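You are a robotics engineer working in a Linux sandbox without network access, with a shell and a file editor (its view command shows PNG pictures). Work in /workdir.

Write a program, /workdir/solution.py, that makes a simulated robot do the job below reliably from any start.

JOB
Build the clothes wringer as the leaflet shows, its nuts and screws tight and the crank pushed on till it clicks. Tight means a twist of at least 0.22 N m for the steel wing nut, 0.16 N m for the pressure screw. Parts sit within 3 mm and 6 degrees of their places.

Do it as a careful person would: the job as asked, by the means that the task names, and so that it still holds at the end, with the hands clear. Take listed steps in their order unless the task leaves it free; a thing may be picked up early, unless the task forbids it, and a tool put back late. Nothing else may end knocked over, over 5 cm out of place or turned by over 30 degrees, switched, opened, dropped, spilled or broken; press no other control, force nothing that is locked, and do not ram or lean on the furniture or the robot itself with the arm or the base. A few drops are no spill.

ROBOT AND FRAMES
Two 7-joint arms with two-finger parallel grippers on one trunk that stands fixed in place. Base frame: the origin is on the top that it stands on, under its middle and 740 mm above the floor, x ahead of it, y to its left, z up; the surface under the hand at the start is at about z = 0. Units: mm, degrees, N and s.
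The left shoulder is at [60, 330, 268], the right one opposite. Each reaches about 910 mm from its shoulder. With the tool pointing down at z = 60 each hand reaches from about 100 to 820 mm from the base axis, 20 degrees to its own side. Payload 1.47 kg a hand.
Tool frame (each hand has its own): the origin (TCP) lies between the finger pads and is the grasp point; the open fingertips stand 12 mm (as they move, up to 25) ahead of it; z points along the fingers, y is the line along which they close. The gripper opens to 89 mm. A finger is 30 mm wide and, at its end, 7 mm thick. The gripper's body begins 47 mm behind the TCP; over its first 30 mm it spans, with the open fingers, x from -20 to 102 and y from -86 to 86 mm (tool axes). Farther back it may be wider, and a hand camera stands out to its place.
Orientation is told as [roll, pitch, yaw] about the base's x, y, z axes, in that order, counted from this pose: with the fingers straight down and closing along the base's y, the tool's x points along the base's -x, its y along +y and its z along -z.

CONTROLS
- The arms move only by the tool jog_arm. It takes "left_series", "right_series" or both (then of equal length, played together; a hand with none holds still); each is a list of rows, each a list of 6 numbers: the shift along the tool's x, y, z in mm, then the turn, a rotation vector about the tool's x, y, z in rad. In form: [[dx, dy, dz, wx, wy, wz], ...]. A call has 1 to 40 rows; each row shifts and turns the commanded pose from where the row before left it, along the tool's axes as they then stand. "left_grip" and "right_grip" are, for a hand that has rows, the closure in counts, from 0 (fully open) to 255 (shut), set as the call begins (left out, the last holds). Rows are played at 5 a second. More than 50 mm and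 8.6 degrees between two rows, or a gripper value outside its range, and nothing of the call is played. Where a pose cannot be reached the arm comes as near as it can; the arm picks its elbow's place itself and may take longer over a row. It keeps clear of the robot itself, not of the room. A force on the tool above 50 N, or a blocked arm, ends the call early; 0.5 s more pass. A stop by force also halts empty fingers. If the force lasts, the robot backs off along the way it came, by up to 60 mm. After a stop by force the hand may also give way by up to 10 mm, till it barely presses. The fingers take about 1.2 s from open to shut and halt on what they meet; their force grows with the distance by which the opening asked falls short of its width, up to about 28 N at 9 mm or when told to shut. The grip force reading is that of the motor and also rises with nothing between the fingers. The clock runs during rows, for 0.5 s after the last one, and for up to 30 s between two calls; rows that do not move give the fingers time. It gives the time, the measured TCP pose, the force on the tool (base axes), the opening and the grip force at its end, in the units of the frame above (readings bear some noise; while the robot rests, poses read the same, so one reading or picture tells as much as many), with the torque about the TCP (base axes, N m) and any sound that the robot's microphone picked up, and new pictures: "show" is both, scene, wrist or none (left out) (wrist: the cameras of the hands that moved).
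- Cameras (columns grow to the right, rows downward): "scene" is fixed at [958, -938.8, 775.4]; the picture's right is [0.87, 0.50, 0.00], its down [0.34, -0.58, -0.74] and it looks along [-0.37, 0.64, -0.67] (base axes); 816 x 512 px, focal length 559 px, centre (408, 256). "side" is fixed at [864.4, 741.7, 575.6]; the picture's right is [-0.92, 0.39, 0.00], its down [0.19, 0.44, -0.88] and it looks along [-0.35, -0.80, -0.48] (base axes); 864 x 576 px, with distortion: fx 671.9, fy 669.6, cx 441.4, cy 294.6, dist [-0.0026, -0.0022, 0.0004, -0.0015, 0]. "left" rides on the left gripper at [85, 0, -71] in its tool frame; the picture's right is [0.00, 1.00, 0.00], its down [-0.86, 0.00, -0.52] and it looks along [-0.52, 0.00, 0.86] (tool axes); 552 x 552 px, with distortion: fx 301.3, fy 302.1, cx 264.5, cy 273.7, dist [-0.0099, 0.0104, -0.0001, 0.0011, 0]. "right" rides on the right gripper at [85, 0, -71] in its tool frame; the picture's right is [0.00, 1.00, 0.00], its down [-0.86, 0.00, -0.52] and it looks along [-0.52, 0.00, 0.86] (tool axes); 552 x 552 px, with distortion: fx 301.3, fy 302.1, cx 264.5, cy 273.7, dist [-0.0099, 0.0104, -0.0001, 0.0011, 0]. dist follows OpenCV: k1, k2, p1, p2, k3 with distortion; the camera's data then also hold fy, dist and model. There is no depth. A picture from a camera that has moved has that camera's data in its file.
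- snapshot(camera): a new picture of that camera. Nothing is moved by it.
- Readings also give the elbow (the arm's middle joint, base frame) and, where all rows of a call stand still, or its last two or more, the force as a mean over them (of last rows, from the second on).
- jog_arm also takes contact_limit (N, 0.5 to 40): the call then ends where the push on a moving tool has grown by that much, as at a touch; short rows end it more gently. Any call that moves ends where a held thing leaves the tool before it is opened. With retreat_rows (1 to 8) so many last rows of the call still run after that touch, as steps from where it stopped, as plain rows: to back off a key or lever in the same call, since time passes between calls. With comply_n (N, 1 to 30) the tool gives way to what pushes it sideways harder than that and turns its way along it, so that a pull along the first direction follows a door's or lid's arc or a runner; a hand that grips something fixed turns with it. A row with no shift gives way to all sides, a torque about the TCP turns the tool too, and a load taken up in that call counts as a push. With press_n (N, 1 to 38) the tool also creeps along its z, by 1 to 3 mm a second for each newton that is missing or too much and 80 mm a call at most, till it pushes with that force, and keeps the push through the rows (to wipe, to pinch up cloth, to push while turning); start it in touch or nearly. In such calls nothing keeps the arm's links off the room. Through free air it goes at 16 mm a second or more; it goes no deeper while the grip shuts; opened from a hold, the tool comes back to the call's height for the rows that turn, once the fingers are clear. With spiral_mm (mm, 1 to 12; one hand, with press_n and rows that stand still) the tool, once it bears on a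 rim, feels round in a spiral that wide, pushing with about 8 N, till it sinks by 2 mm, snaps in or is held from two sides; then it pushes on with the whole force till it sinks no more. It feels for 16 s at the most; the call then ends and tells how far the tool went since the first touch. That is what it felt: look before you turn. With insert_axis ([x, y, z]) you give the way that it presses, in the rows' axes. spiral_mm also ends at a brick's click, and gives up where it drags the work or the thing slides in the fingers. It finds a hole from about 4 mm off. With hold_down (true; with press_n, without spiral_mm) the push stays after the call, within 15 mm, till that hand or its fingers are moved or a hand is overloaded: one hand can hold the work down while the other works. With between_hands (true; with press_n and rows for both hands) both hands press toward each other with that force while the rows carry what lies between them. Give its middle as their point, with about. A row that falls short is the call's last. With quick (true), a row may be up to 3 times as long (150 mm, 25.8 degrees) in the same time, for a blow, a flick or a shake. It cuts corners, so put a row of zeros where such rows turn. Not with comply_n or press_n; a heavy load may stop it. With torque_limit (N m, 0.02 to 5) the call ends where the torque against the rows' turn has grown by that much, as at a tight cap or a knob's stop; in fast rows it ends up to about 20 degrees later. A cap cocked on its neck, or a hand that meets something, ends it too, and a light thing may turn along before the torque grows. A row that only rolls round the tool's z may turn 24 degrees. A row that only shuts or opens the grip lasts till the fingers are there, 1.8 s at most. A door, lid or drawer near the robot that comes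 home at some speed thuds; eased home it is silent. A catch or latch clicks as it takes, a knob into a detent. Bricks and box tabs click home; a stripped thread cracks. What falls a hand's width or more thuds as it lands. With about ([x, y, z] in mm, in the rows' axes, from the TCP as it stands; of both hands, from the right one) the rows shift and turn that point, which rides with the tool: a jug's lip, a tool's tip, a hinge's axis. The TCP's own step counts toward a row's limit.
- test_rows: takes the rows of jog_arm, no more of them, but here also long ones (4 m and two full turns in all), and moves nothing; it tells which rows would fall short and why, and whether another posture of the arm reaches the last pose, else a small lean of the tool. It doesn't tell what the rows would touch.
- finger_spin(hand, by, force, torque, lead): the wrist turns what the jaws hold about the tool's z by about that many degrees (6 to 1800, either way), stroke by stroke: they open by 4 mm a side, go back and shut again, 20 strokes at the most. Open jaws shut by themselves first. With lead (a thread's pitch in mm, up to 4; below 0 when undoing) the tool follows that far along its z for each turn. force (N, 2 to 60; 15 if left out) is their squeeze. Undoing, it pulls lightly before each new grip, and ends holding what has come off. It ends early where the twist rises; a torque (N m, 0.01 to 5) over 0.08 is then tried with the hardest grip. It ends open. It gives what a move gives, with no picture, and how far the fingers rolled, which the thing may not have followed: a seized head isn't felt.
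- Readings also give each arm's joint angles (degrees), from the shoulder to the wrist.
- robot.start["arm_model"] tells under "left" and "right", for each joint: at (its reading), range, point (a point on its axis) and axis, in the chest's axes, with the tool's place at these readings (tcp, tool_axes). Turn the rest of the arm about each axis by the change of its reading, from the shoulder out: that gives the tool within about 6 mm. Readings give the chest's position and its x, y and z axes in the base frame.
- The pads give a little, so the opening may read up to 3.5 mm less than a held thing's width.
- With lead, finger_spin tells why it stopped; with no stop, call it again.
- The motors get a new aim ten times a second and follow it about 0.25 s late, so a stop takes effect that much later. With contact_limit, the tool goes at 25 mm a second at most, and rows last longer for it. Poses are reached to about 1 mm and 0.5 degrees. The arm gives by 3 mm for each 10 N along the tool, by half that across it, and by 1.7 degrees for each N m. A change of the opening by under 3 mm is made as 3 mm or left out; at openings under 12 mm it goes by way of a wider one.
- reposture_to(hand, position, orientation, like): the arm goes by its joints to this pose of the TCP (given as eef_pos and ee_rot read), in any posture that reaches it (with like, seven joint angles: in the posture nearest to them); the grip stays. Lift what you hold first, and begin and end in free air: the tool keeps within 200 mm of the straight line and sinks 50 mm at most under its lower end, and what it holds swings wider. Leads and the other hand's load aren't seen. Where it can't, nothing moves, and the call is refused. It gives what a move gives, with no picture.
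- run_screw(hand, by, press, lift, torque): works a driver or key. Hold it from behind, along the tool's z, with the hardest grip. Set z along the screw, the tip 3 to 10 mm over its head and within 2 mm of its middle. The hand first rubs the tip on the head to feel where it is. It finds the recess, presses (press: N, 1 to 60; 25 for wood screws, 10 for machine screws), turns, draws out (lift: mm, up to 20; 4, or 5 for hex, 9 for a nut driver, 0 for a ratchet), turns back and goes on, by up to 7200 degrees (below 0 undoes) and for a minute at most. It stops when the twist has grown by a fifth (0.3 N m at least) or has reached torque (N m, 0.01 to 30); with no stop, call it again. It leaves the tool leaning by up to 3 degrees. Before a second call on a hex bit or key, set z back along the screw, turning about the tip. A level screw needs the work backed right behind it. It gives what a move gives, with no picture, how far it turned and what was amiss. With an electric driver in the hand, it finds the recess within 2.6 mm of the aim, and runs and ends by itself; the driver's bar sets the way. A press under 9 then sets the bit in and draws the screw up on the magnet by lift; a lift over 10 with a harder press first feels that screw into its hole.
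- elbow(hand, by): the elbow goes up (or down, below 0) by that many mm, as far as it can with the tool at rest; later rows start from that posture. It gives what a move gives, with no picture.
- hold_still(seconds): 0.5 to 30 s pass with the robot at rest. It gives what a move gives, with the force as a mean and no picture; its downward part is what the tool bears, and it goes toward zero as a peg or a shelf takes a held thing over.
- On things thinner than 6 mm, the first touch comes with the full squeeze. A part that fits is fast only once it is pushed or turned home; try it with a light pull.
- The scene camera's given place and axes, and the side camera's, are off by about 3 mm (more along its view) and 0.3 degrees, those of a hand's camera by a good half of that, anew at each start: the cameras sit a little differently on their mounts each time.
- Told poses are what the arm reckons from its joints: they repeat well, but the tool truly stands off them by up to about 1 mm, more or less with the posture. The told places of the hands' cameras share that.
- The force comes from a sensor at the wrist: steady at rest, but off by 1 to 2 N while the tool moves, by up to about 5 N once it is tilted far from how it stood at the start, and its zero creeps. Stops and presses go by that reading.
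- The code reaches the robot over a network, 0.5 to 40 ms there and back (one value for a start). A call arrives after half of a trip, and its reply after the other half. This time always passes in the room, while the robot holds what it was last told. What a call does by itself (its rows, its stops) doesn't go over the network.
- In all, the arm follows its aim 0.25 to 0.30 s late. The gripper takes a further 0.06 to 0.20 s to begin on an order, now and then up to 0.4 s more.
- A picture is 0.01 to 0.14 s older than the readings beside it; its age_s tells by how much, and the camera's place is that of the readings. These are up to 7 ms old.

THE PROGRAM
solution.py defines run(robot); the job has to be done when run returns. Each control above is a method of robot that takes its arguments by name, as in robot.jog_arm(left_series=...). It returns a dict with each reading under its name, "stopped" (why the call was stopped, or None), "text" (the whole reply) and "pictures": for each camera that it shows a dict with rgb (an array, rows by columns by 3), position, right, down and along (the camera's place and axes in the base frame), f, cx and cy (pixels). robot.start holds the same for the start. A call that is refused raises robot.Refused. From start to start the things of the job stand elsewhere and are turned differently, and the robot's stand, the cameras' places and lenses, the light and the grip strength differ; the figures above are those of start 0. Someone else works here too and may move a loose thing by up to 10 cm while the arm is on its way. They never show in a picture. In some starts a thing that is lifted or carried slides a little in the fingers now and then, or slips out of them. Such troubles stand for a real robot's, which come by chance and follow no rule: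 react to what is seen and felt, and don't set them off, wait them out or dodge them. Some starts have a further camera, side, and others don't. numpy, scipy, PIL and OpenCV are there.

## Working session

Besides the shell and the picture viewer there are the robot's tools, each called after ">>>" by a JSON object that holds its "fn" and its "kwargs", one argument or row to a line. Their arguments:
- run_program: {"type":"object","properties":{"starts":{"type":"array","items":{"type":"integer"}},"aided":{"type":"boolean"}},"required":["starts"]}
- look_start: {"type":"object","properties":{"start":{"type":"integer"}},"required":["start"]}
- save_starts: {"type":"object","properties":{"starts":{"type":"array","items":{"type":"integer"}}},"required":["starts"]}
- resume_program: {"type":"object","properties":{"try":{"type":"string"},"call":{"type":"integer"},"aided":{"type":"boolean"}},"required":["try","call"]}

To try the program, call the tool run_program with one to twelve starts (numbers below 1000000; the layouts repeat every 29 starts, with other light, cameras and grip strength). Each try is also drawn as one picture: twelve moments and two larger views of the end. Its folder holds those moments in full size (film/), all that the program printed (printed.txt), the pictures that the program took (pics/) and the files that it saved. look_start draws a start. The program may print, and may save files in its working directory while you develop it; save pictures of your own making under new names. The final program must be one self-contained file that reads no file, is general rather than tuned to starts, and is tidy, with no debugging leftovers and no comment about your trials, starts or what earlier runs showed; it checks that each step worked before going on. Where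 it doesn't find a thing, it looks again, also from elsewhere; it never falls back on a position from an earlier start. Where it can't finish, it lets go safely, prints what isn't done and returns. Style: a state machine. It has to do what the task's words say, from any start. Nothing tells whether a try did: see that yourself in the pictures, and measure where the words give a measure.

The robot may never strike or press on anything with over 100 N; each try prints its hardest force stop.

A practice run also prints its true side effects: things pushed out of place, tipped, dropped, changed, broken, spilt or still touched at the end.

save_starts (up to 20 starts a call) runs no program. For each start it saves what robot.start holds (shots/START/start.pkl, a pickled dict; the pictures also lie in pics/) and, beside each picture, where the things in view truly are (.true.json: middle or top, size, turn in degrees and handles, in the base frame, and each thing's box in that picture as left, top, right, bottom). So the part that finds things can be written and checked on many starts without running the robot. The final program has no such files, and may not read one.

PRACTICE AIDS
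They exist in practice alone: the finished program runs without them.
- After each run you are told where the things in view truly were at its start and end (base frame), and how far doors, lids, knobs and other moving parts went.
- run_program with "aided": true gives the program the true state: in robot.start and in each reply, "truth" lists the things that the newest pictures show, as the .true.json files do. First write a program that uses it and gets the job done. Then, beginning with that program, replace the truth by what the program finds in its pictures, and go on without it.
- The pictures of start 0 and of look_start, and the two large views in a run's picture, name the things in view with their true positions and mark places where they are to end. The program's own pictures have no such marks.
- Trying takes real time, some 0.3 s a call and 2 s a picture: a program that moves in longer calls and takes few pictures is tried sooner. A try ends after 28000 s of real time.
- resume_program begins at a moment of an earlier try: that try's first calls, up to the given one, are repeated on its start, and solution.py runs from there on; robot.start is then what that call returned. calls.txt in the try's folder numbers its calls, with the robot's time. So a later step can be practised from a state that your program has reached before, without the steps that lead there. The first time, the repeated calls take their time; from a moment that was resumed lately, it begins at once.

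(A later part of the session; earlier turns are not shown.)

```bash
cd /workdir/dev; sed -n 1,300p p70_job.py
```

```text
# ---------------------------------------------------------------- the job

PATIENCE, CARRIES = 11, 3


class Job:
    """The state machine. Each state is a method that returns the next state."""

    def __init__(self, robot):
        self.robot, readings = robot, dict(robot.start)
        self.left, self.right = self.arms = [Arm(robot, side, readings) for side in ('left', 'right')]
        self.bench, self.surveyed, self.frame_known, self.todo = None, False, False, list(STEPS)
        self.step = self.thing = self.plan = self.site = self.way = self.last_seen = None
        self.ways_out, self.setbacks, self.searches, self.carries = [], 0, 0, 0
        self.placed = self.clicked = self.righted = False

    @property
    def arm(self):
        return self.plan.arm

    def run(self):
        state = self.wake
        while state:
            try:
                state = state()
            except (Setback, self.robot.Refused) as trouble:
                print(f'Setback: {trouble}')
                self.setbacks += 1
                state = self.recover if self.setbacks < PATIENCE + 3 else self.finish if state != self.finish else None
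        if self.todo:
            print('Not done:', ', '.join(step.name for step in self.todo))

    # ---- getting about

    def home(self, arm):
        return upright((400, -600, 380), 150) if arm is self.right else upright((600, 330, 380), 180)

    def park(self, arm):
        if gap(arm.pose, self.home(arm))[0] > 20:
            arm.travel(self.home(arm), self.bench.ceiling)

    def go(self, arm, goal, opening=None):
        """Takes a hand to a pose, with the other arm out of its way."""
        self.park(self.right if arm is self.left else self.left)
        arm.travel(goal, self.bench.ceiling, opening)

    def look_at(self, spot, distance, choice=0, thing=None):
        """A picture of a spot by the handiest arm: from above, or aslant from where most of a built-in thing shows.

        Further choices look from other sides.
        """
        options = []
        for arm, yaw in itertools.product(self.arms, range(0, 360, 45 if thing else 90)):
            tool = upright((0, 0, 0), yaw_of(self.bench.frame) + yaw, -10 if thing else 14)
            tool = shifted(tool, spot - apply(tool @ CAMERA, (0, -0.15 * distance, distance)))
            skin = apply(tool, hand_shape(89).skin)
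            tool = shifted(tool, Z * max(0.0, np.max(self.bench.ceiling(skin) - skin[:, 2])))
            if arm.chain.solve(tool) is not None:
                hidden = self.bench.hidden(thing, (tool @ CAMERA)[:3, 3]) if thing else 0
                options.append((strain(arm, tool) + gap(arm.pose, tool)[0] / 600 + 8 * hidden, arm, tool))
        if not options:
            raise Setback('no hand can look there')
        _, arm, tool = sorted(options, key=lambda option: option[0])[choice % len(options)]
        self.go(arm, tool, 89)
        return arm.look()

    # ---- looking round

    def wake(self):
        for arm in (self.right, self.left):
            arm.move(shifted(arm.aim, Z * (390 - arm.aim[2, 3])), pace=45)
        self.left.unwind(self.home(self.left))
        self.right.unwind(upright((480, -150, 350), 180, 6))
        return self.find_frame

    def find_frame(self):
        sort = KINDS['frame']
        if self.bench:
            self.park(self.left)
        for x, y in ((480, -150), (520, -40), (440, -280)):
            self.right.travel(upright((x, y, 350), 180, 6), lambda points: 280.0, 89)
            view = self.right.look()
            fits = [track(view, FRAME, guess, sort.doubt)
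                    for _, guess in sweep(view, FRAME, np.eye(4), (470, y), 230, sort.period, 4)]
            where, likely = max(fits, key=lambda fit: fit[1])
            if likely > 0.55 * sort.usual:
                self.bench = self.bench or Bench()
                self.bench.set_frame(where if where[1, 0] > 0 else where @ flat(0, 0, 0, 180))
                return self.measure_frame if self.surveyed else self.survey
        raise Setback('the frame is not to be seen')

    def measure_frame(self):
        """Measures the frame anew from both ends, where the built-in parts hide least of it."""
        bench, sort, views = self.bench, KINDS['frame'], []
        for arm, end in zip(self.arms, SIDES):
            self.go(arm, bench.frame @ upright((end * 200, 0, 260), 90 + end * 90), 89)
            views.append(arm.look())
        where, likely = track(views[1], FRAME, bench.frame, sort.doubt, bench.built(), views[:1])
        bench.set_frame(where)
        where, likely = track(views[1], FRAME, where, sort.doubt / 3, bench.built(), views[:1])
        if likely < 0.55 * sort.usual:
            self.setbacks += 1
            return self.find_frame if self.setbacks < PATIENCE else self.finish
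        bench.set_frame(where)
        self.frame_known = True
        return self.choose

    def tray_spot(self, side):
        return self.bench.frame[:3, 3] + ((60, side * 330, 0) if side else (165, 0, 0))

    def survey(self):
        """Each hand measures the frame from three sides, which also settles its camera, and looks over its trays."""
        bench, sightings = self.bench, []
        x, y, _ = bench.frame[:3, 3]
        for arm, side, trays in ((self.left, 1, (1,)), (self.right, -1, (0, -1))):
            views = []
            for yaw in (180 + side * 90, 180, 180 - side * 150):
                self.go(arm, upright((x, y + side * 85, 295), yaw, 10), 89)
                views.append(arm.look())
            mount, frame = calibrate(views, bench.frame)
            if min(likeness(view, FRAME, frame) or 0 for view in views) < 0.5 * KINDS['frame'].usual:
                raise Setback('the frame is no longer where it was')
            arm.mount, level = mount, flat(*frame[:3, 3], yaw_of(frame))
            if arm is self.left:
                bench.set_frame(frame)
            else:
                arm.rebase(flat(*bench.frame[:3, 3], yaw_of(bench.frame)) @ inverse(level))
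            for tray in trays:
                spot = self.tray_spot(tray)
                self.go(arm, upright(spot + (-15, 0, 260 if tray else 240), 180, 14))
                view = arm.look()
                bench.add_tray(view, tray, spot[:2])
                sightings += bench.sightings(view, spot[:2], 220)
        bench.take_in(sightings)
        bench.sockets = [screw.pose for screw in bench.loose('screw')]
        self.surveyed = self.frame_known = True
        return self.choose

    def search(self):
        """Looks for a part where it was seen last, then over the trays and the frame, each time from another side."""
        spots = [self.tray_spot(side) for side in (0, -1, 1)] + [self.bench.frame[:3, 3] - (110, 0, 0)]
        if self.last_seen is not None:
            spots.insert(0, self.last_seen * (1, 1, 0))
        turn, index = divmod(self.searches, len(spots))
        if turn == 2:
            print(f'No {self.step.kind} is to be found that can be taken.')
            return self.finish
        self.searches += 1
        view = self.look_at(spots[index], 330 if self.step.long else 260, turn)
        self.bench.review(view)
        self.bench.take_in(self.bench.sightings(view, spots[index][:2], 190, toppled=True))
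        return self.choose

    # ---- taking a part

    def choose(self):
        self.thing = self.plan = self.way = None
        self.placed = self.righted = False
        if not self.todo or self.setbacks >= PATIENCE:
            return self.finish
        if not self.frame_known:
            return self.measure_frame if self.surveyed else self.find_frame
        self.step = self.todo[0]
        loose = sorted(self.bench.loose(self.step.kind), key=lambda thing: -thing.pose[1, 3])
        # Mostly only the right arm reaches the far board's place, so the board on the left goes first.
        for things in (loose[:1], loose[1:]) if self.step.kind == 'board' else (loose,):
            found = make_plan(self.bench, self.arms, things, self.step)
            if found:
                self.thing, self.plan = found
                return self.approach
            found = make_detour(self.bench, self.arms, things, self.step)
            if found:
                self.step, self.thing, self.plan = found
                self.setbacks += 1
                return self.approach
        for thing in loose:
            self.forget(thing)
        return self.search

    def forget(self, thing):
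        """Gives up a part as it was known. If a single picture was all that spoke for it, it is doubted there."""
        self.bench.things.remove(thing)
        if len(thing.views) == 1:
            self.bench.doubted.append(thing)
            self.searches = max(self.searches - 1, 0)
        if len(thing.views) != 1 or self.last_seen is None:
            self.last_seen, self.searches = thing.pose[:3, 3], 0

    def approach(self):
        """Comes down to the part in two stages and measures it at each."""
        arm, thing, plan = self.arm, self.thing, self.plan
        self.go(arm, hover(arm, thing.pose @ plan.grip.pose), plan.opening)
        likely = self.bench.measure(thing, arm.look())
        if likely < 0.55:
            raise Setback(f'the {thing.kind} is no longer where it was')
        if not self.bench.room_for(thing.pose @ plan.grip.pose, plan.opening, thing, 0.2):
            self.setbacks += 1
            return self.choose
        self.ways_out = [arm.aim]
        arm.move(thing.pose @ plan.grip.pose @ pose((0, 0, -28)), rest=1)
        near, least = arm.look(), max(0.45, (0.67 - 0.05 * self.setbacks) * likely * self.step.long)
        shown = likeness(near, thing.shape, thing.pose, self.bench.solids(thing)) is not None
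        if shown and self.bench.measure(thing, near) < least:
            raise Setback(f'the {thing.kind} is no longer where it was')
        return self.take

    def take(self):
        arm, thing, grip = self.arm, self.thing, self.plan.grip
        tool = thing.pose @ grip.pose
        near = tool @ pose((0, 0, -20))
        self.ways_out.append(arm.aim)
        self.bench.failed.append(tool)
        touched = arm.play(arm.way_to(near, 5) + arm.way_to(tool, 3.5, start=near), contact_limit=5)
        miss = (inverse(arm.pose) @ tool)[:3, 3] * (1, 0, 1)
        if touched and np.linalg.norm(miss) > 2.5:
            raise Setback(f'the fingers met something beside the {thing.kind}')
        arm.grip(grip.width - 11 if grip.width > 24 else 0)
        if not arm.holds(grip.width):
            raise Setback(f'the fingers shut to {arm.opening:.1f} mm on the {thing.kind}')
        self.bench.failed.pop()
        arm.load, thing.views, self.ways_out, self.carries = (thing.shape, pose(miss) @ inverse(grip.pose)), (), [], 0
        arm.move(shifted(arm.aim, Z * 32), pace=8, contact_limit=18)
        return self.carry

    # ---- putting it in

    def over(self, height):
        """The tool's pose that has the held part at a height on its way in."""
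        return self.site @ self.step.before(self.plan.goal, height) @ inverse(self.arm.load[1])

    def gauge(self, view):
        """Where a picture shows the held part; a large one may also have swung in the fingers."""
        (shape, held), axes = self.arm.load, self.plan.grip.pose[:3, :3]

        def fit(doubt):
            return track(view, shape, view.tool @ held, in_axes(doubt, axes), self.bench.wringer())

        where, likely = fit(spread(0.7, 0.4, 0.5 if self.step.kind == 'screw' else 1.3, 0.3, 0.6, 0.2))
        if self.step.long or self.step.kind == 'crank' or self.thing.toppled:
            swung, swung_likely = fit(spread(2, 0.5, 4, 2, 5, 0.3))
            if swung_likely > max(likely + 0.1, 0.6 * self.thing.sort.usual):
                return swung
        return where

    def compare(self):
        """Measures the held part, and what it goes into, in one picture."""
        arm, view = self.arm, self.arm.look()
        held = (self.thing.shape, self.gauge(view))
        arm.load = (held[0], inverse(view.tool) @ held[1])
        if self.step.lasting:
            others = [held] + self.bench.built()
            self.site = refine([view], FRAME, self.site, self.site, spread(1, 1, 0.4, 0.1, 0.1, 0.2), others)
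            likely = None if self.step.kind == 'board' else likeness(view, FRAME, self.site, others)
            if (likely or 1) < 0.28 * KINDS['frame'].usual:
                self.frame_known = False
                raise Setback('the frame is no longer where it was')
        if self.step.lasting and self.step.kind == 'screw':
            beam, _ = track(view, SHAPES['beam'], self.site @ BEAM_SEAT, spread(1.2, 1.2, 0.4, 0.1, 0.1, 0.2), [held])
            self.site = beam @ inverse(BEAM_SEAT)

    def carry(self):
        arm, step = self.arm, self.step
        self.site, self.way = self.bench.frame, None
        self.carries += 1
        outside = step.standoff(self.over(step.rims[0] + 4))
        aside = step.long and step.lasting and not step.aslant
        if step.lasting and step.kind == 'crank':
            # The elbow drifts during the long turn; a halt well away from the leaflet lets it be raised again.
            self.go(arm, shifted(outside, X * 70 + Z * 110))
        self.go(arm, shifted(outside, X * 65 + Z * max(0.0, 285 - outside[2, 3])) if aside else outside)
        self.compare()
        if aside:
            self.go(arm, step.standoff(self.over(step.rims[0] + 4)))
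        self.ways_out = [arm.aim]
        arm.move(self.over(step.rims[0] + 6), pace=5, rest=3, contact_limit=8)
        self.compare()
        end = self.bench.frame @ self.plan.goal @ inverse(arm.load[1])
        if step.aslant and self.setbacks < 3 and not self.bench.room_for(end, self.plan.grip.width, self.thing, 0):
            self.carries = CARRIES
            raise Setback(f'the {step.name} lies askew in the fingers')
        self.way = Way(arm, step, self.site, self.plan.goal, doubt=0.6 + 0.4 * self.carries)
        self.way.line_up(step.rims[0] + 2)
        return self.insert

    def insert(self):
        step, way, release = self.step, self.way, self.plan.release
        bears = way.descend(release or (0 if step.aslant else -5))
        if bears and way.height > release + step.lands:
            return self.try_beside
        return self.thread if step.twist else self.let_go

    def try_beside(self):
        """The part has caught on something: unless it has slid in the fingers, it is tried a little aside."""
        way = self.way
        height = way.height
        way.step_aside()
        if way.hunt.tries > 13:
            raise Setback(f'the {self.step.name} does not go in')
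        if way.hunt.tries % 3 == 2:
            view = self.arm.look()
```

```bash
cd /workdir/dev; sed -n 300,545p p70_job.py; cat p65_way.py
```

```text
            view = self.arm.look()
            if np.any(np.greater(gap(self.gauge(view), view.tool @ self.arm.load[1]), (2.5, 2.5))):
                raise Setback(f'the {self.step.name} has slid in the fingers')
        way.line_up(height + 2)
        return self.insert

    def thread(self):
        """Gives a nut or screw its first turn under a light push, and tries with a light pull if it has taken."""
        way = self.way
        third = (self.arm.chain.winding(self.arm.aim) - 40) / 3
        for _ in range(3):
            way.turn(third, way.told - self.step.pitch / 3, 8)
            way.trim()
        if way.holds_fast():
            return self.tighten
        way.turn(-3 * third, way.told, 8)
        way.go(way.told - 3.2)
        return self.try_beside

    def tighten(self):
        """Turns the wings half round at a time, and in small steps once they begin to resist."""
        arm, step, way, grip = self.arm, self.step, self.way, self.plan.grip
        height, snug = way.height, False
        arm.load, way.hold = None, inverse(grip.pose)
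        for _ in range(70):
            if arm.chain.winding(arm.aim) < 45:
                way.turn(-180, height, 22.5, opening=46, rest=0)
                arm.grip(0)
                if arm.opening < grip.width / 2:
                    break
                height = max(height - step.pitch / 2, -1)
                way.feel()
                way.trim()
            if snug or way.turn(arm.chain.winding(arm.aim) - 40, height, 15, torque_limit=0.1):
                way.turn(2, height, 2)
            snug = way.torque[2] > 0.1
            if way.torque[2] > 1.5 * step.twist:
                return self.let_go
            way.trim()
        raise Setback(f'the {step.name} does not come tight')

    def grip_anew(self):
        """Feels for the wings of a nut or screw that was lost hold of on its thread."""
        arm, way, grip = self.arm, self.way, self.plan.grip
        self.way, way.hold = None, inverse(grip.pose)
        self.ways_out = [way.tool(45)]
        self.go(arm, way.tool(45), 30)
        arm.move(way.tool(np.clip(way.lowest, 0, 8)), pace=4, contact_limit=5)
        arm.grip(0)
        if not arm.holds(grip.width):
            raise Setback(f'the {self.step.name} is not on its thread')
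        arm.load, self.way = (self.thing.shape, way.hold), way
        way.feel()
        if way.holds_fast():
            return self.tighten
        raise Setback(f'the {self.step.name} is loose')

    def let_go(self):
        arm, thing = self.arm, self.thing
        thing.pose = arm.pose @ self.way.hold @ inverse(self.step.axes(self.plan.goal))
        arm.grip(parting_opening(self.plan.grip))
        arm.load, self.way, self.placed = None, None, self.step.lasting
        away = self.step.standoff(arm.aim)
        arm.move(away if self.step.aslant else shifted(away, Z * 20), pace=10, rest=1)
        self.ways_out = []
        if not self.step.lasting:
            thing.pose = self.site @ self.plan.goal
            return self.choose
        return self.check

    def prop(self, end, x, z, opening):
        """The pose in which the fingertips bear on the frame's end with their corners."""
        lean = rot(Y, end * 30) @ rot(Z, 90 + end * 90) @ DOWN
        return self.site @ pose((x, 0, z) - lean @ (-15.5, 0, fingertip(opening)), lean)

    def press_crank(self):
        """The right hand backs the far post while the left one pushes the crank's hub home."""
        hub = (inverse(self.site) @ self.thing.pose)[0, 3] + 6.3
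        self.go(self.right, self.prop(-1, -152, 104, 30), 30)
        self.left.travel(self.prop(1, hub + 12, 110, 0), self.bench.ceiling, 0)
        vice = Vice(self.arms, self.site)
        self.right.line(self.prop(-1, -126, 104, 30), pace=1.5, contact_limit=3)
        self.left.line(self.prop(1, 165, 110, 0), pace=1.5, contact_limit=3)
        vice.shift(0 * vice.OUTWARD)
        for _ in range(28):
            if not vice.clicked and vice.push < 44:
                vice.add(5)
        for _ in range(10):
            if vice.push > 5:
                vice.add(-9)
        for _ in range(2):
            vice.shift(10 * vice.OUTWARD)
        self.clicked, self.righted = vice.clicked, False
        self.park(self.right)
        return self.check

    def hang_crank(self):
        """Shuts the left hand loosely about the handle, so that the crank comes to hang straight down."""
        aside = apply(inverse(self.site) @ self.thing.pose, (46, 70.3, 0))[1] / 2
        beside, below = (self.site @ upright((208, y, 34 + fingertip(24)), 180) for y in (aside, 0))
        self.go(self.left, shifted(beside, Z * 120), 76)
        touched = self.left.line(beside, pace=5, contact_limit=5) or self.left.line(below, pace=3, contact_limit=8)
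        for opening in () if touched else (23, 45):
            self.left.grip(opening)
        self.left.move(shifted(self.left.aim, Z * 120), pace=15)
        self.righted = not touched
        return self.check

    def rub_board(self):
        """Feels whether a board's higher end lies on top of its pin, and if so rubs it about till it drops."""
        board = inverse(self.site) @ self.thing.pose
        side, end = np.sign(board[1, 3]), np.copysign(1, board[2, 0] * board[0, 0])
        tools = [self.site @ pose((end * 78, side * 47.5, 104), rot(X, -side * lean)) @ upright(Z * fingertip(0), yaw)
                 for lean in (20, 25, 30) for yaw in (0, 180)]
        options = [(arm, tool) for tool in tools for arm in self.arms
                   if self.bench.reachable(arm, tool) and self.bench.room_for(shifted(tool, -Z * 20), 0, self.thing, 4)]
        if not options:
            self.righted = True
            return self.check
        arm, tool = min(options, key=lambda option: strain(*option))
        self.go(arm, tool @ pose((0, 0, -60)), 0)
        arm.move(tool, pace=8, contact_limit=8)
        arm.line(shifted(tool, -Z * 22), pace=1, contact_limit=3)
        self.righted = tool[2, 3] - arm.pose[2, 3] > 13
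        if not self.righted:
            angles = np.linspace(0, 8 * np.pi, 70)
            spiral = (1 + 0.3 * angles[:, None]) * np.c_[0.3 * np.cos(angles), np.sin(angles), 0 * angles] - 3.5 * Z
            arm.play([shifted(arm.aim, self.site[:3, :3] @ offset) for offset in spiral])
        arm.move(tool, pace=8)
        arm.move(tool @ pose((0, 0, -60)), pace=15)
        return self.check

    def seat(self):
        """Where the part should now be, in the frame's axes."""
        goal, left = self.plan.goal, inverse(self.site) @ self.thing.pose
        if self.thing.kind == 'board':
            return flat(0, np.sign(goal[1, 3]) * 53, 78, 0)
        if self.thing.kind == 'crank':
            return crank_at(CRANK_HOME if self.clicked else CRANK_ON)
        return flat(*goal[:3, 3], yaw_of(left)) if self.step.twist else goal

    def inspect(self, seat):
        """Where the part is seen about its seat, and how clearly; if need be, it is looked at from three sides."""
        thing, sort, looks = self.thing, KINDS[self.thing.kind], []
        doubts = [np.where(sort.doubt < 1e-3, sort.doubt, doubt)
                  for doubt in (spread(1, 1, 1.5, 1.5, 1.5, 1), spread(2.5, 2.5, 10, 5, 4, 2))]
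        if thing.kind == 'crank':
            doubts = [spread(2, 0.8, 0.8, 8, 2.5, 2.5), spread(4, 1.5, 1.5, 14, 6, 6)]
        thing.pose = seat
        for choice in range(3):
            view = self.look_at(seat[:3, 3], 230, choice, thing)
            seated, astray = (track(view, thing.shape, seat, doubt, self.bench.wringer()) for doubt in doubts)
            if seated[1] > max(0.7 * sort.usual, astray[1] - 0.3 * sort.usual):
                return seated[0], seated[1] / sort.usual
            looks += [(seated[0], seated[1] / sort.usual), (astray[0], astray[1] / sort.usual - 0.3)]
        return max(looks, key=lambda look: look[1])

    def mend(self, seat):
        """The state that puts right what is amiss with the part as it is seen, or None if it sits well."""
        thing, off = self.thing, inverse(seat) @ self.thing.pose
        distance, angle = gap(seat, thing.pose)
        if thing.kind == 'crank':
            if abs(untwist(off)[3]) > np.radians(3) and not self.righted:
                return self.hang_crank
            return None if self.clicked else self.press_crank
        if thing.kind == 'board' and (abs(off[2, 0]) > 0.02 or off[2, 3] > 5) and not self.righted:
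            return self.rub_board
        if (distance > 5 or angle > 12) and not self.step.twist:
            if self.setbacks < PATIENCE - 3 and make_plan(self.bench, self.arms, [thing], self.step):
                return self.choose
            print(f'The {self.step.name} does not seem to sit right, and cannot be taken again.')
        return None

    def check(self):
        """Looks whether the part sits in its place."""
        thing, seat = self.thing, self.seat()
        thing.pose, likely = self.inspect(self.site @ seat)
        if likely < 0.5:
            self.placed = False
            raise Setback(f'the {self.step.name} is not to be seen in its place')
        mend = self.mend(self.site @ seat)
        if mend:
            self.setbacks += 1
            return mend if self.setbacks < PATIENCE else self.finish
        thing.seat = seat
        self.bench.set_frame(self.bench.frame)
        self.todo.pop(0)
        self.setbacks, self.searches, self.last_seen, self.bench.doubted, self.bench.failed = 0, 0, None, [], []
        return self.choose

    # ---- trouble, and the end

    def recover(self):
        """Backs out; then tries again with the part in hand, lays it back, or looks for it anew."""
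        if not self.plan:
            return self.choose
        if self.placed:
            for arm in self.arms:
                arm.line(arm.aim @ pose((0, 0, -25)), pace=5, contact_limit=10)
            return self.check
        arm, step, way = self.arm, self.step, self.way
        arm.play([], rest=3)
        if arm.load and not arm.holds(self.plan.grip.width):
            self.thing.pose, arm.load = arm.pose @ arm.load[1], None
        if not arm.load:
            arm.grip(parting_opening(self.plan.grip) if way else self.plan.opening)
        elif way:
            way.feel()
            if step.twist and way.height < step.lands and way.holds_fast():
                return self.tighten
            arm.line(way.tool(max(way.told, step.rims[0] + 6)), pace=3, contact_limit=10)
        while self.ways_out:
            arm.move(self.ways_out.pop(), pace=10)
        if not arm.load and way and step.twist:
            return self.grip_anew
        if not arm.load and way and step.lasting:
            self.way, self.placed = None, True
            return self.check
        if not arm.load:
            self.forget(self.thing)
            self.thing = self.plan = self.way = None
            return self.search
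        if step.lasting and (not self.frame_known or self.carries >= CARRIES or self.setbacks >= PATIENCE):
            self.bench.failed.append(self.thing.pose @ self.plan.grip.pose)
            self.plan.goal, self.plan.release = inverse(self.bench.frame) @ self.thing.pose, 0.0
            self.step, self.frame_known = laying_down(step.kind, self.plan.goal), False
        return self.carry

    def finish(self):
        """Sets down what is still held, and takes both hands clear."""
        for arm in self.arms:
            if arm.load:
                arm.line(shifted(arm.aim, -Z * arm.aim[2, 3]), pace=5, contact_limit=4)
                arm.grip(parting_opening(self.plan.grip))
                arm.load = None
                arm.line(shifted(arm.aim, Z * 50), pace=10)
        if self.bench:
            # At its usual place of rest, the left arm may touch the leaflet with its shoulder.
            self.go(self.left, upright((520, 90, 380), 180))
        return None


def run(robot):
    Job(robot).run()
# ---------------------------------------------------------------- putting a part in by feel

class Hunt:
    """Narrows down where an opening lies from the places at which a part has caught on its rim."""

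    def __init__(self, step, scale):
        self.play, self.ends = np.array(step.play), SIDES if step.long else (0,)
        self.guesses = np.random.default_rng(0).standard_t(4, size=(900, 3)) * (1.2, 1.1, 0.8 * step.long) * scale
        self.weights, self.hints, self.tries = np.ones(len(self.guesses)), 1.0, 0

    def passes(self, offsets, end):
        x, y, swing = np.moveaxis(self.guesses[:, None] - offsets, -1, 0)
        return 1 / (1 + ((x / self.play[0]) ** 2 + ((y + end * swing) / self.play[1]) ** 2) ** 3)

    def caught(self, offset, lever, slope):
        """Takes in a touch at this offset, felt `lever` mm along the part.

        A bevel pushes toward the opening; a slope that friction alone can explain tells nothing.
        """
        for end in self.ends:
            passing = self.passes(offset[None], end)[:, 0]
            self.weights *= 0.3 + passing if end * lever < -70 else 1.05 - passing
        x, y, swing = (self.guesses - offset).T
        toward = unit(np.c_[x, y + swing * np.clip(lever / POST, -1, 1)]) @ unit(slope)
        steepness = max(np.linalg.norm(slope) - 0.2, 0)
        self.hints = np.clip(self.hints * (1 + 0.75 * np.tanh(4 * steepness * toward)), 0.2, 2.5)
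        self.tries += 1

    def best(self):
        tries = self.guesses[:300]
        passing = np.prod([self.passes(tries, end) for end in self.ends], 0)
        return tries[np.argmax((self.weights * self.hints) @ passing)]


class Way:
    """The line along which a held part goes to its goal.

    An offset from the line is two shifts and a swing, the latter in mm at the posts. The part is to keep
    to the `wanted` offset; as the joints lag a little, another one has to be `asked` for.
    """

    GIVE = np.array([0.25, 0.25, 4.5])
    NOISE = np.array([0.7, 0.7, 0.06])

    def __init__(self, arm, step, frame, goal, doubt):
        self.arm, self.step = arm, step
        self.line, self.hold = frame @ goal @ step.axes(goal), arm.load[1] @ step.axes(goal)
        self.wanted, self.asked, self.spin = np.zeros(3), np.zeros(3), 0.0
        self.free, self.hunt, self.lowest, self.centred = arm.wrench, Hunt(step, doubt), np.inf, not step.sway
        self.feel()

    def tool(self, height):
        x, y, swing = self.asked
        return self.line @ flat(x, y, height, np.degrees(swing / POST) - self.spin) @ inverse(self.hold)

    def part(self, tool):
        return inverse(self.line) @ tool @ self.hold

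    @property
    def told(self):
        return self.part(self.arm.aim)[2, 3]

    def feel(self):
        """Takes the part's height and offset, and the load on it, from the latest readings."""
        where = self.part(self.arm.pose)
        self.height, self.lowest = where[2, 3], min(self.lowest, where[2, 3])
        self.offset = np.r_[where[:2, 3], np.radians(yaw_of(where)) * POST * self.step.long]
        self.force, self.torque = (self.arm.wrench - self.free).reshape(2, 3) @ self.line[:3, :3]
        self.aside = np.r_[self.force[:2], self.torque[2] * self.step.long]

    def trim(self):
        """Gives way to guides that push the part aside, and elsewhere makes up for the lag."""
        give = self.GIVE * np.sign(self.aside) * np.maximum(np.abs(self.aside) - self.NOISE, 0)
        self.wanted = np.where(give == 0, self.wanted, (self.wanted + self.offset + give) / 2)
        self.asked = self.asked + np.clip(np.where(give == 0, self.wanted - self.offset, give), -1.5, 1.5)

    def play(self, poses, opening=None, rest=2, **limit):
        """Tells whether the limit was met."""
        stopped = self.arm.play(poses, opening, rest, **limit)
        if stopped and 'asked' not in stopped:
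            raise Setback(stopped)
        self.feel()
        return bool(stopped)

    def go(self, *heights, **limit):
        return self.play([self.tool(height) for height in heights], **limit)

    def line_up(self, height):
        for above in (2.4, 1.2, 0):
            self.go(height + above)
            self.trim()

    def near_rim(self, height):
        return any(-3.5 < height - rim < 5 for rim in (*self.step.rims, 0))

    def stretch(self, floor):
        """The next heights on the way down, close together about a rim, and the force that is to stop them."""
        heights, slow = [self.told], self.near_rim(self.told)
        while heights[-1] > floor and self.near_rim(heights[-1]) == slow:
            heights.append(max(floor, heights[-1] - (1.0 if slow or self.near_rim(heights[-1] - 3.5) else 4.5)))
        return heights[1:], 3 if slow else 6

    def bears(self):
        """Pushes on a little at a time; tells whether the part stays where it is or only rubs in its guides."""
        start = self.lowest
        stops = start < self.step.lands or any(abs(start - rim) < 3.5 for rim in self.step.rims)
        for push in np.arange(1, 5 if stops else 8) * 1.1:
            self.go(min(start - push, self.told))
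            if self.height < start - 1:
                return False
            rubbing = 0.8 * np.linalg.norm(self.aside * (1, 1, 1000 / POST))
            if self.force[2] > np.clip(rubbing, 2.5 if stops else 7, 7):
                break
            self.trim()
        return True

    def centre(self):
        """Sways the part toward both ends, and keeps it off a guide that it meets there."""
        middle, height = self.wanted[0], self.told
        for side in SIDES:
            self.asked[0] = middle + side * self.step.sway
            self.go(height)
            if side * self.force[0] < -self.NOISE[0]:
                middle = self.offset[0] - side * self.step.play[0]
        self.wanted[0], self.asked[0], self.centred = middle, middle, True
        self.go(height)

    def descend(self, floor):
        """Goes down till the part bears on something or has come to the floor; tells whether it bears."""
        self.lowest = self.height
        while self.told > floor + 0.1:
            heights, limit = self.stretch(floor)
            touched = self.go(*heights, contact_limit=limit) or self.force[2] > 1.5
            if self.height < floor + 1:
                break
            if touched and self.bears():
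                return True
            if not self.centred and self.height < self.step.rims[0] - 6:
                self.centre()
            self.trim()
        return False

    def step_aside(self):
        """Lifts the part off what it has caught on, and chooses the next place to try."""
        sunk = self.height + 0.7 - self.step.rims[0]
        if self.step.twist and not self.hunt.tries and 1 < abs(sunk) < 7:
            # A part that sits higher or lower than it seemed to is off along the camera's line of sight.
            sight = (inverse(self.hold) @ CAMERA)[:3, 3] - Z * SHAPES[self.step.kind].high[2] / 2
            self.hunt.guesses[::2, :2] += sunk * sight[:2] / sight[2]
        lever = inverse(self.hold)[0, 3] - 1000 * self.torque[1] / max(self.force[2], 1)
        self.hunt.caught(self.offset, lever, self.force[:2] / max(self.force[2], 3))
        self.go(self.height + 2, self.height + 4.5)
        best = self.hunt.best()
        self.wanted, self.asked = best, self.asked + best - self.wanted

    def turn(self, by, height, pace, opening=None, **options):
        """Goes to a height and turns the part clockwise about its axis; tells whether a limit was met."""
        poses, count = [self.arm.aim] * (opening is not None) + [self.tool(height)], int(np.ceil(abs(by) / pace))
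        for _ in range(count):
            self.spin += by / count
            poses.append(self.tool(height))
        try:
            return self.play(poses, opening, **options)
        finally:
            self.spin -= wrap(yaw_of(self.part(self.arm.aim)) + self.spin)

    def holds_fast(self):
        """Tries with a light pull whether a thread has taken."""
        height = self.height
        self.go(height + 1.6, height + 3.2)
        fast = self.force[2] < -1.3 or self.height < height + 1
        self.go(height if fast else height + 3.2)
        return fast


class Vice:
    """Both hands, pushing toward each other along the wringer."""

    OUTWARD = np.outer(SIDES, X)
    GIVE = np.array([0.45, 0.2, 0.2])

    def __init__(self, arms, frame):
        self.arms, self.axes, self.clicked = arms, frame[:3, :3], False
        self.free = self.forces = np.zeros((2, 3))
        self.shift(0 * self.OUTWARD)
        self.free = self.forces

    @property
    def push(self):
        return self.forces[0, 0]

    def shift(self, shifts):
        """Shifts both hands at once, in the frame's axes; then feels and listens."""
        rows = {f'{arm.side}_series': [[*(self.axes @ shift @ arm.aim[:3, :3]).tolist(), 0, 0, 0]] + [[0] * 6] * 2
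                for arm, shift in zip(self.arms, shifts)}
        reply = self.arms[0].call('jog_arm', **rows)
        for arm, shift in zip(self.arms, shifts):
            arm.aim = arm.pose if reply['stopped'] else shifted(arm.aim, self.axes @ shift)
        self.forces = np.array([arm.wrench[:3] @ self.axes for arm in self.arms]) - self.free
        self.clicked |= bool(re.search('heard:.*(snap|click)', reply['text']))

    def add(self, force):
        """Changes the push by about so much, and keeps it straight."""
        excess = self.forces - self.OUTWARD * np.clip(self.push + force, 0, 47)
        self.shift(np.clip(excess * self.GIVE, -4, 4))
```

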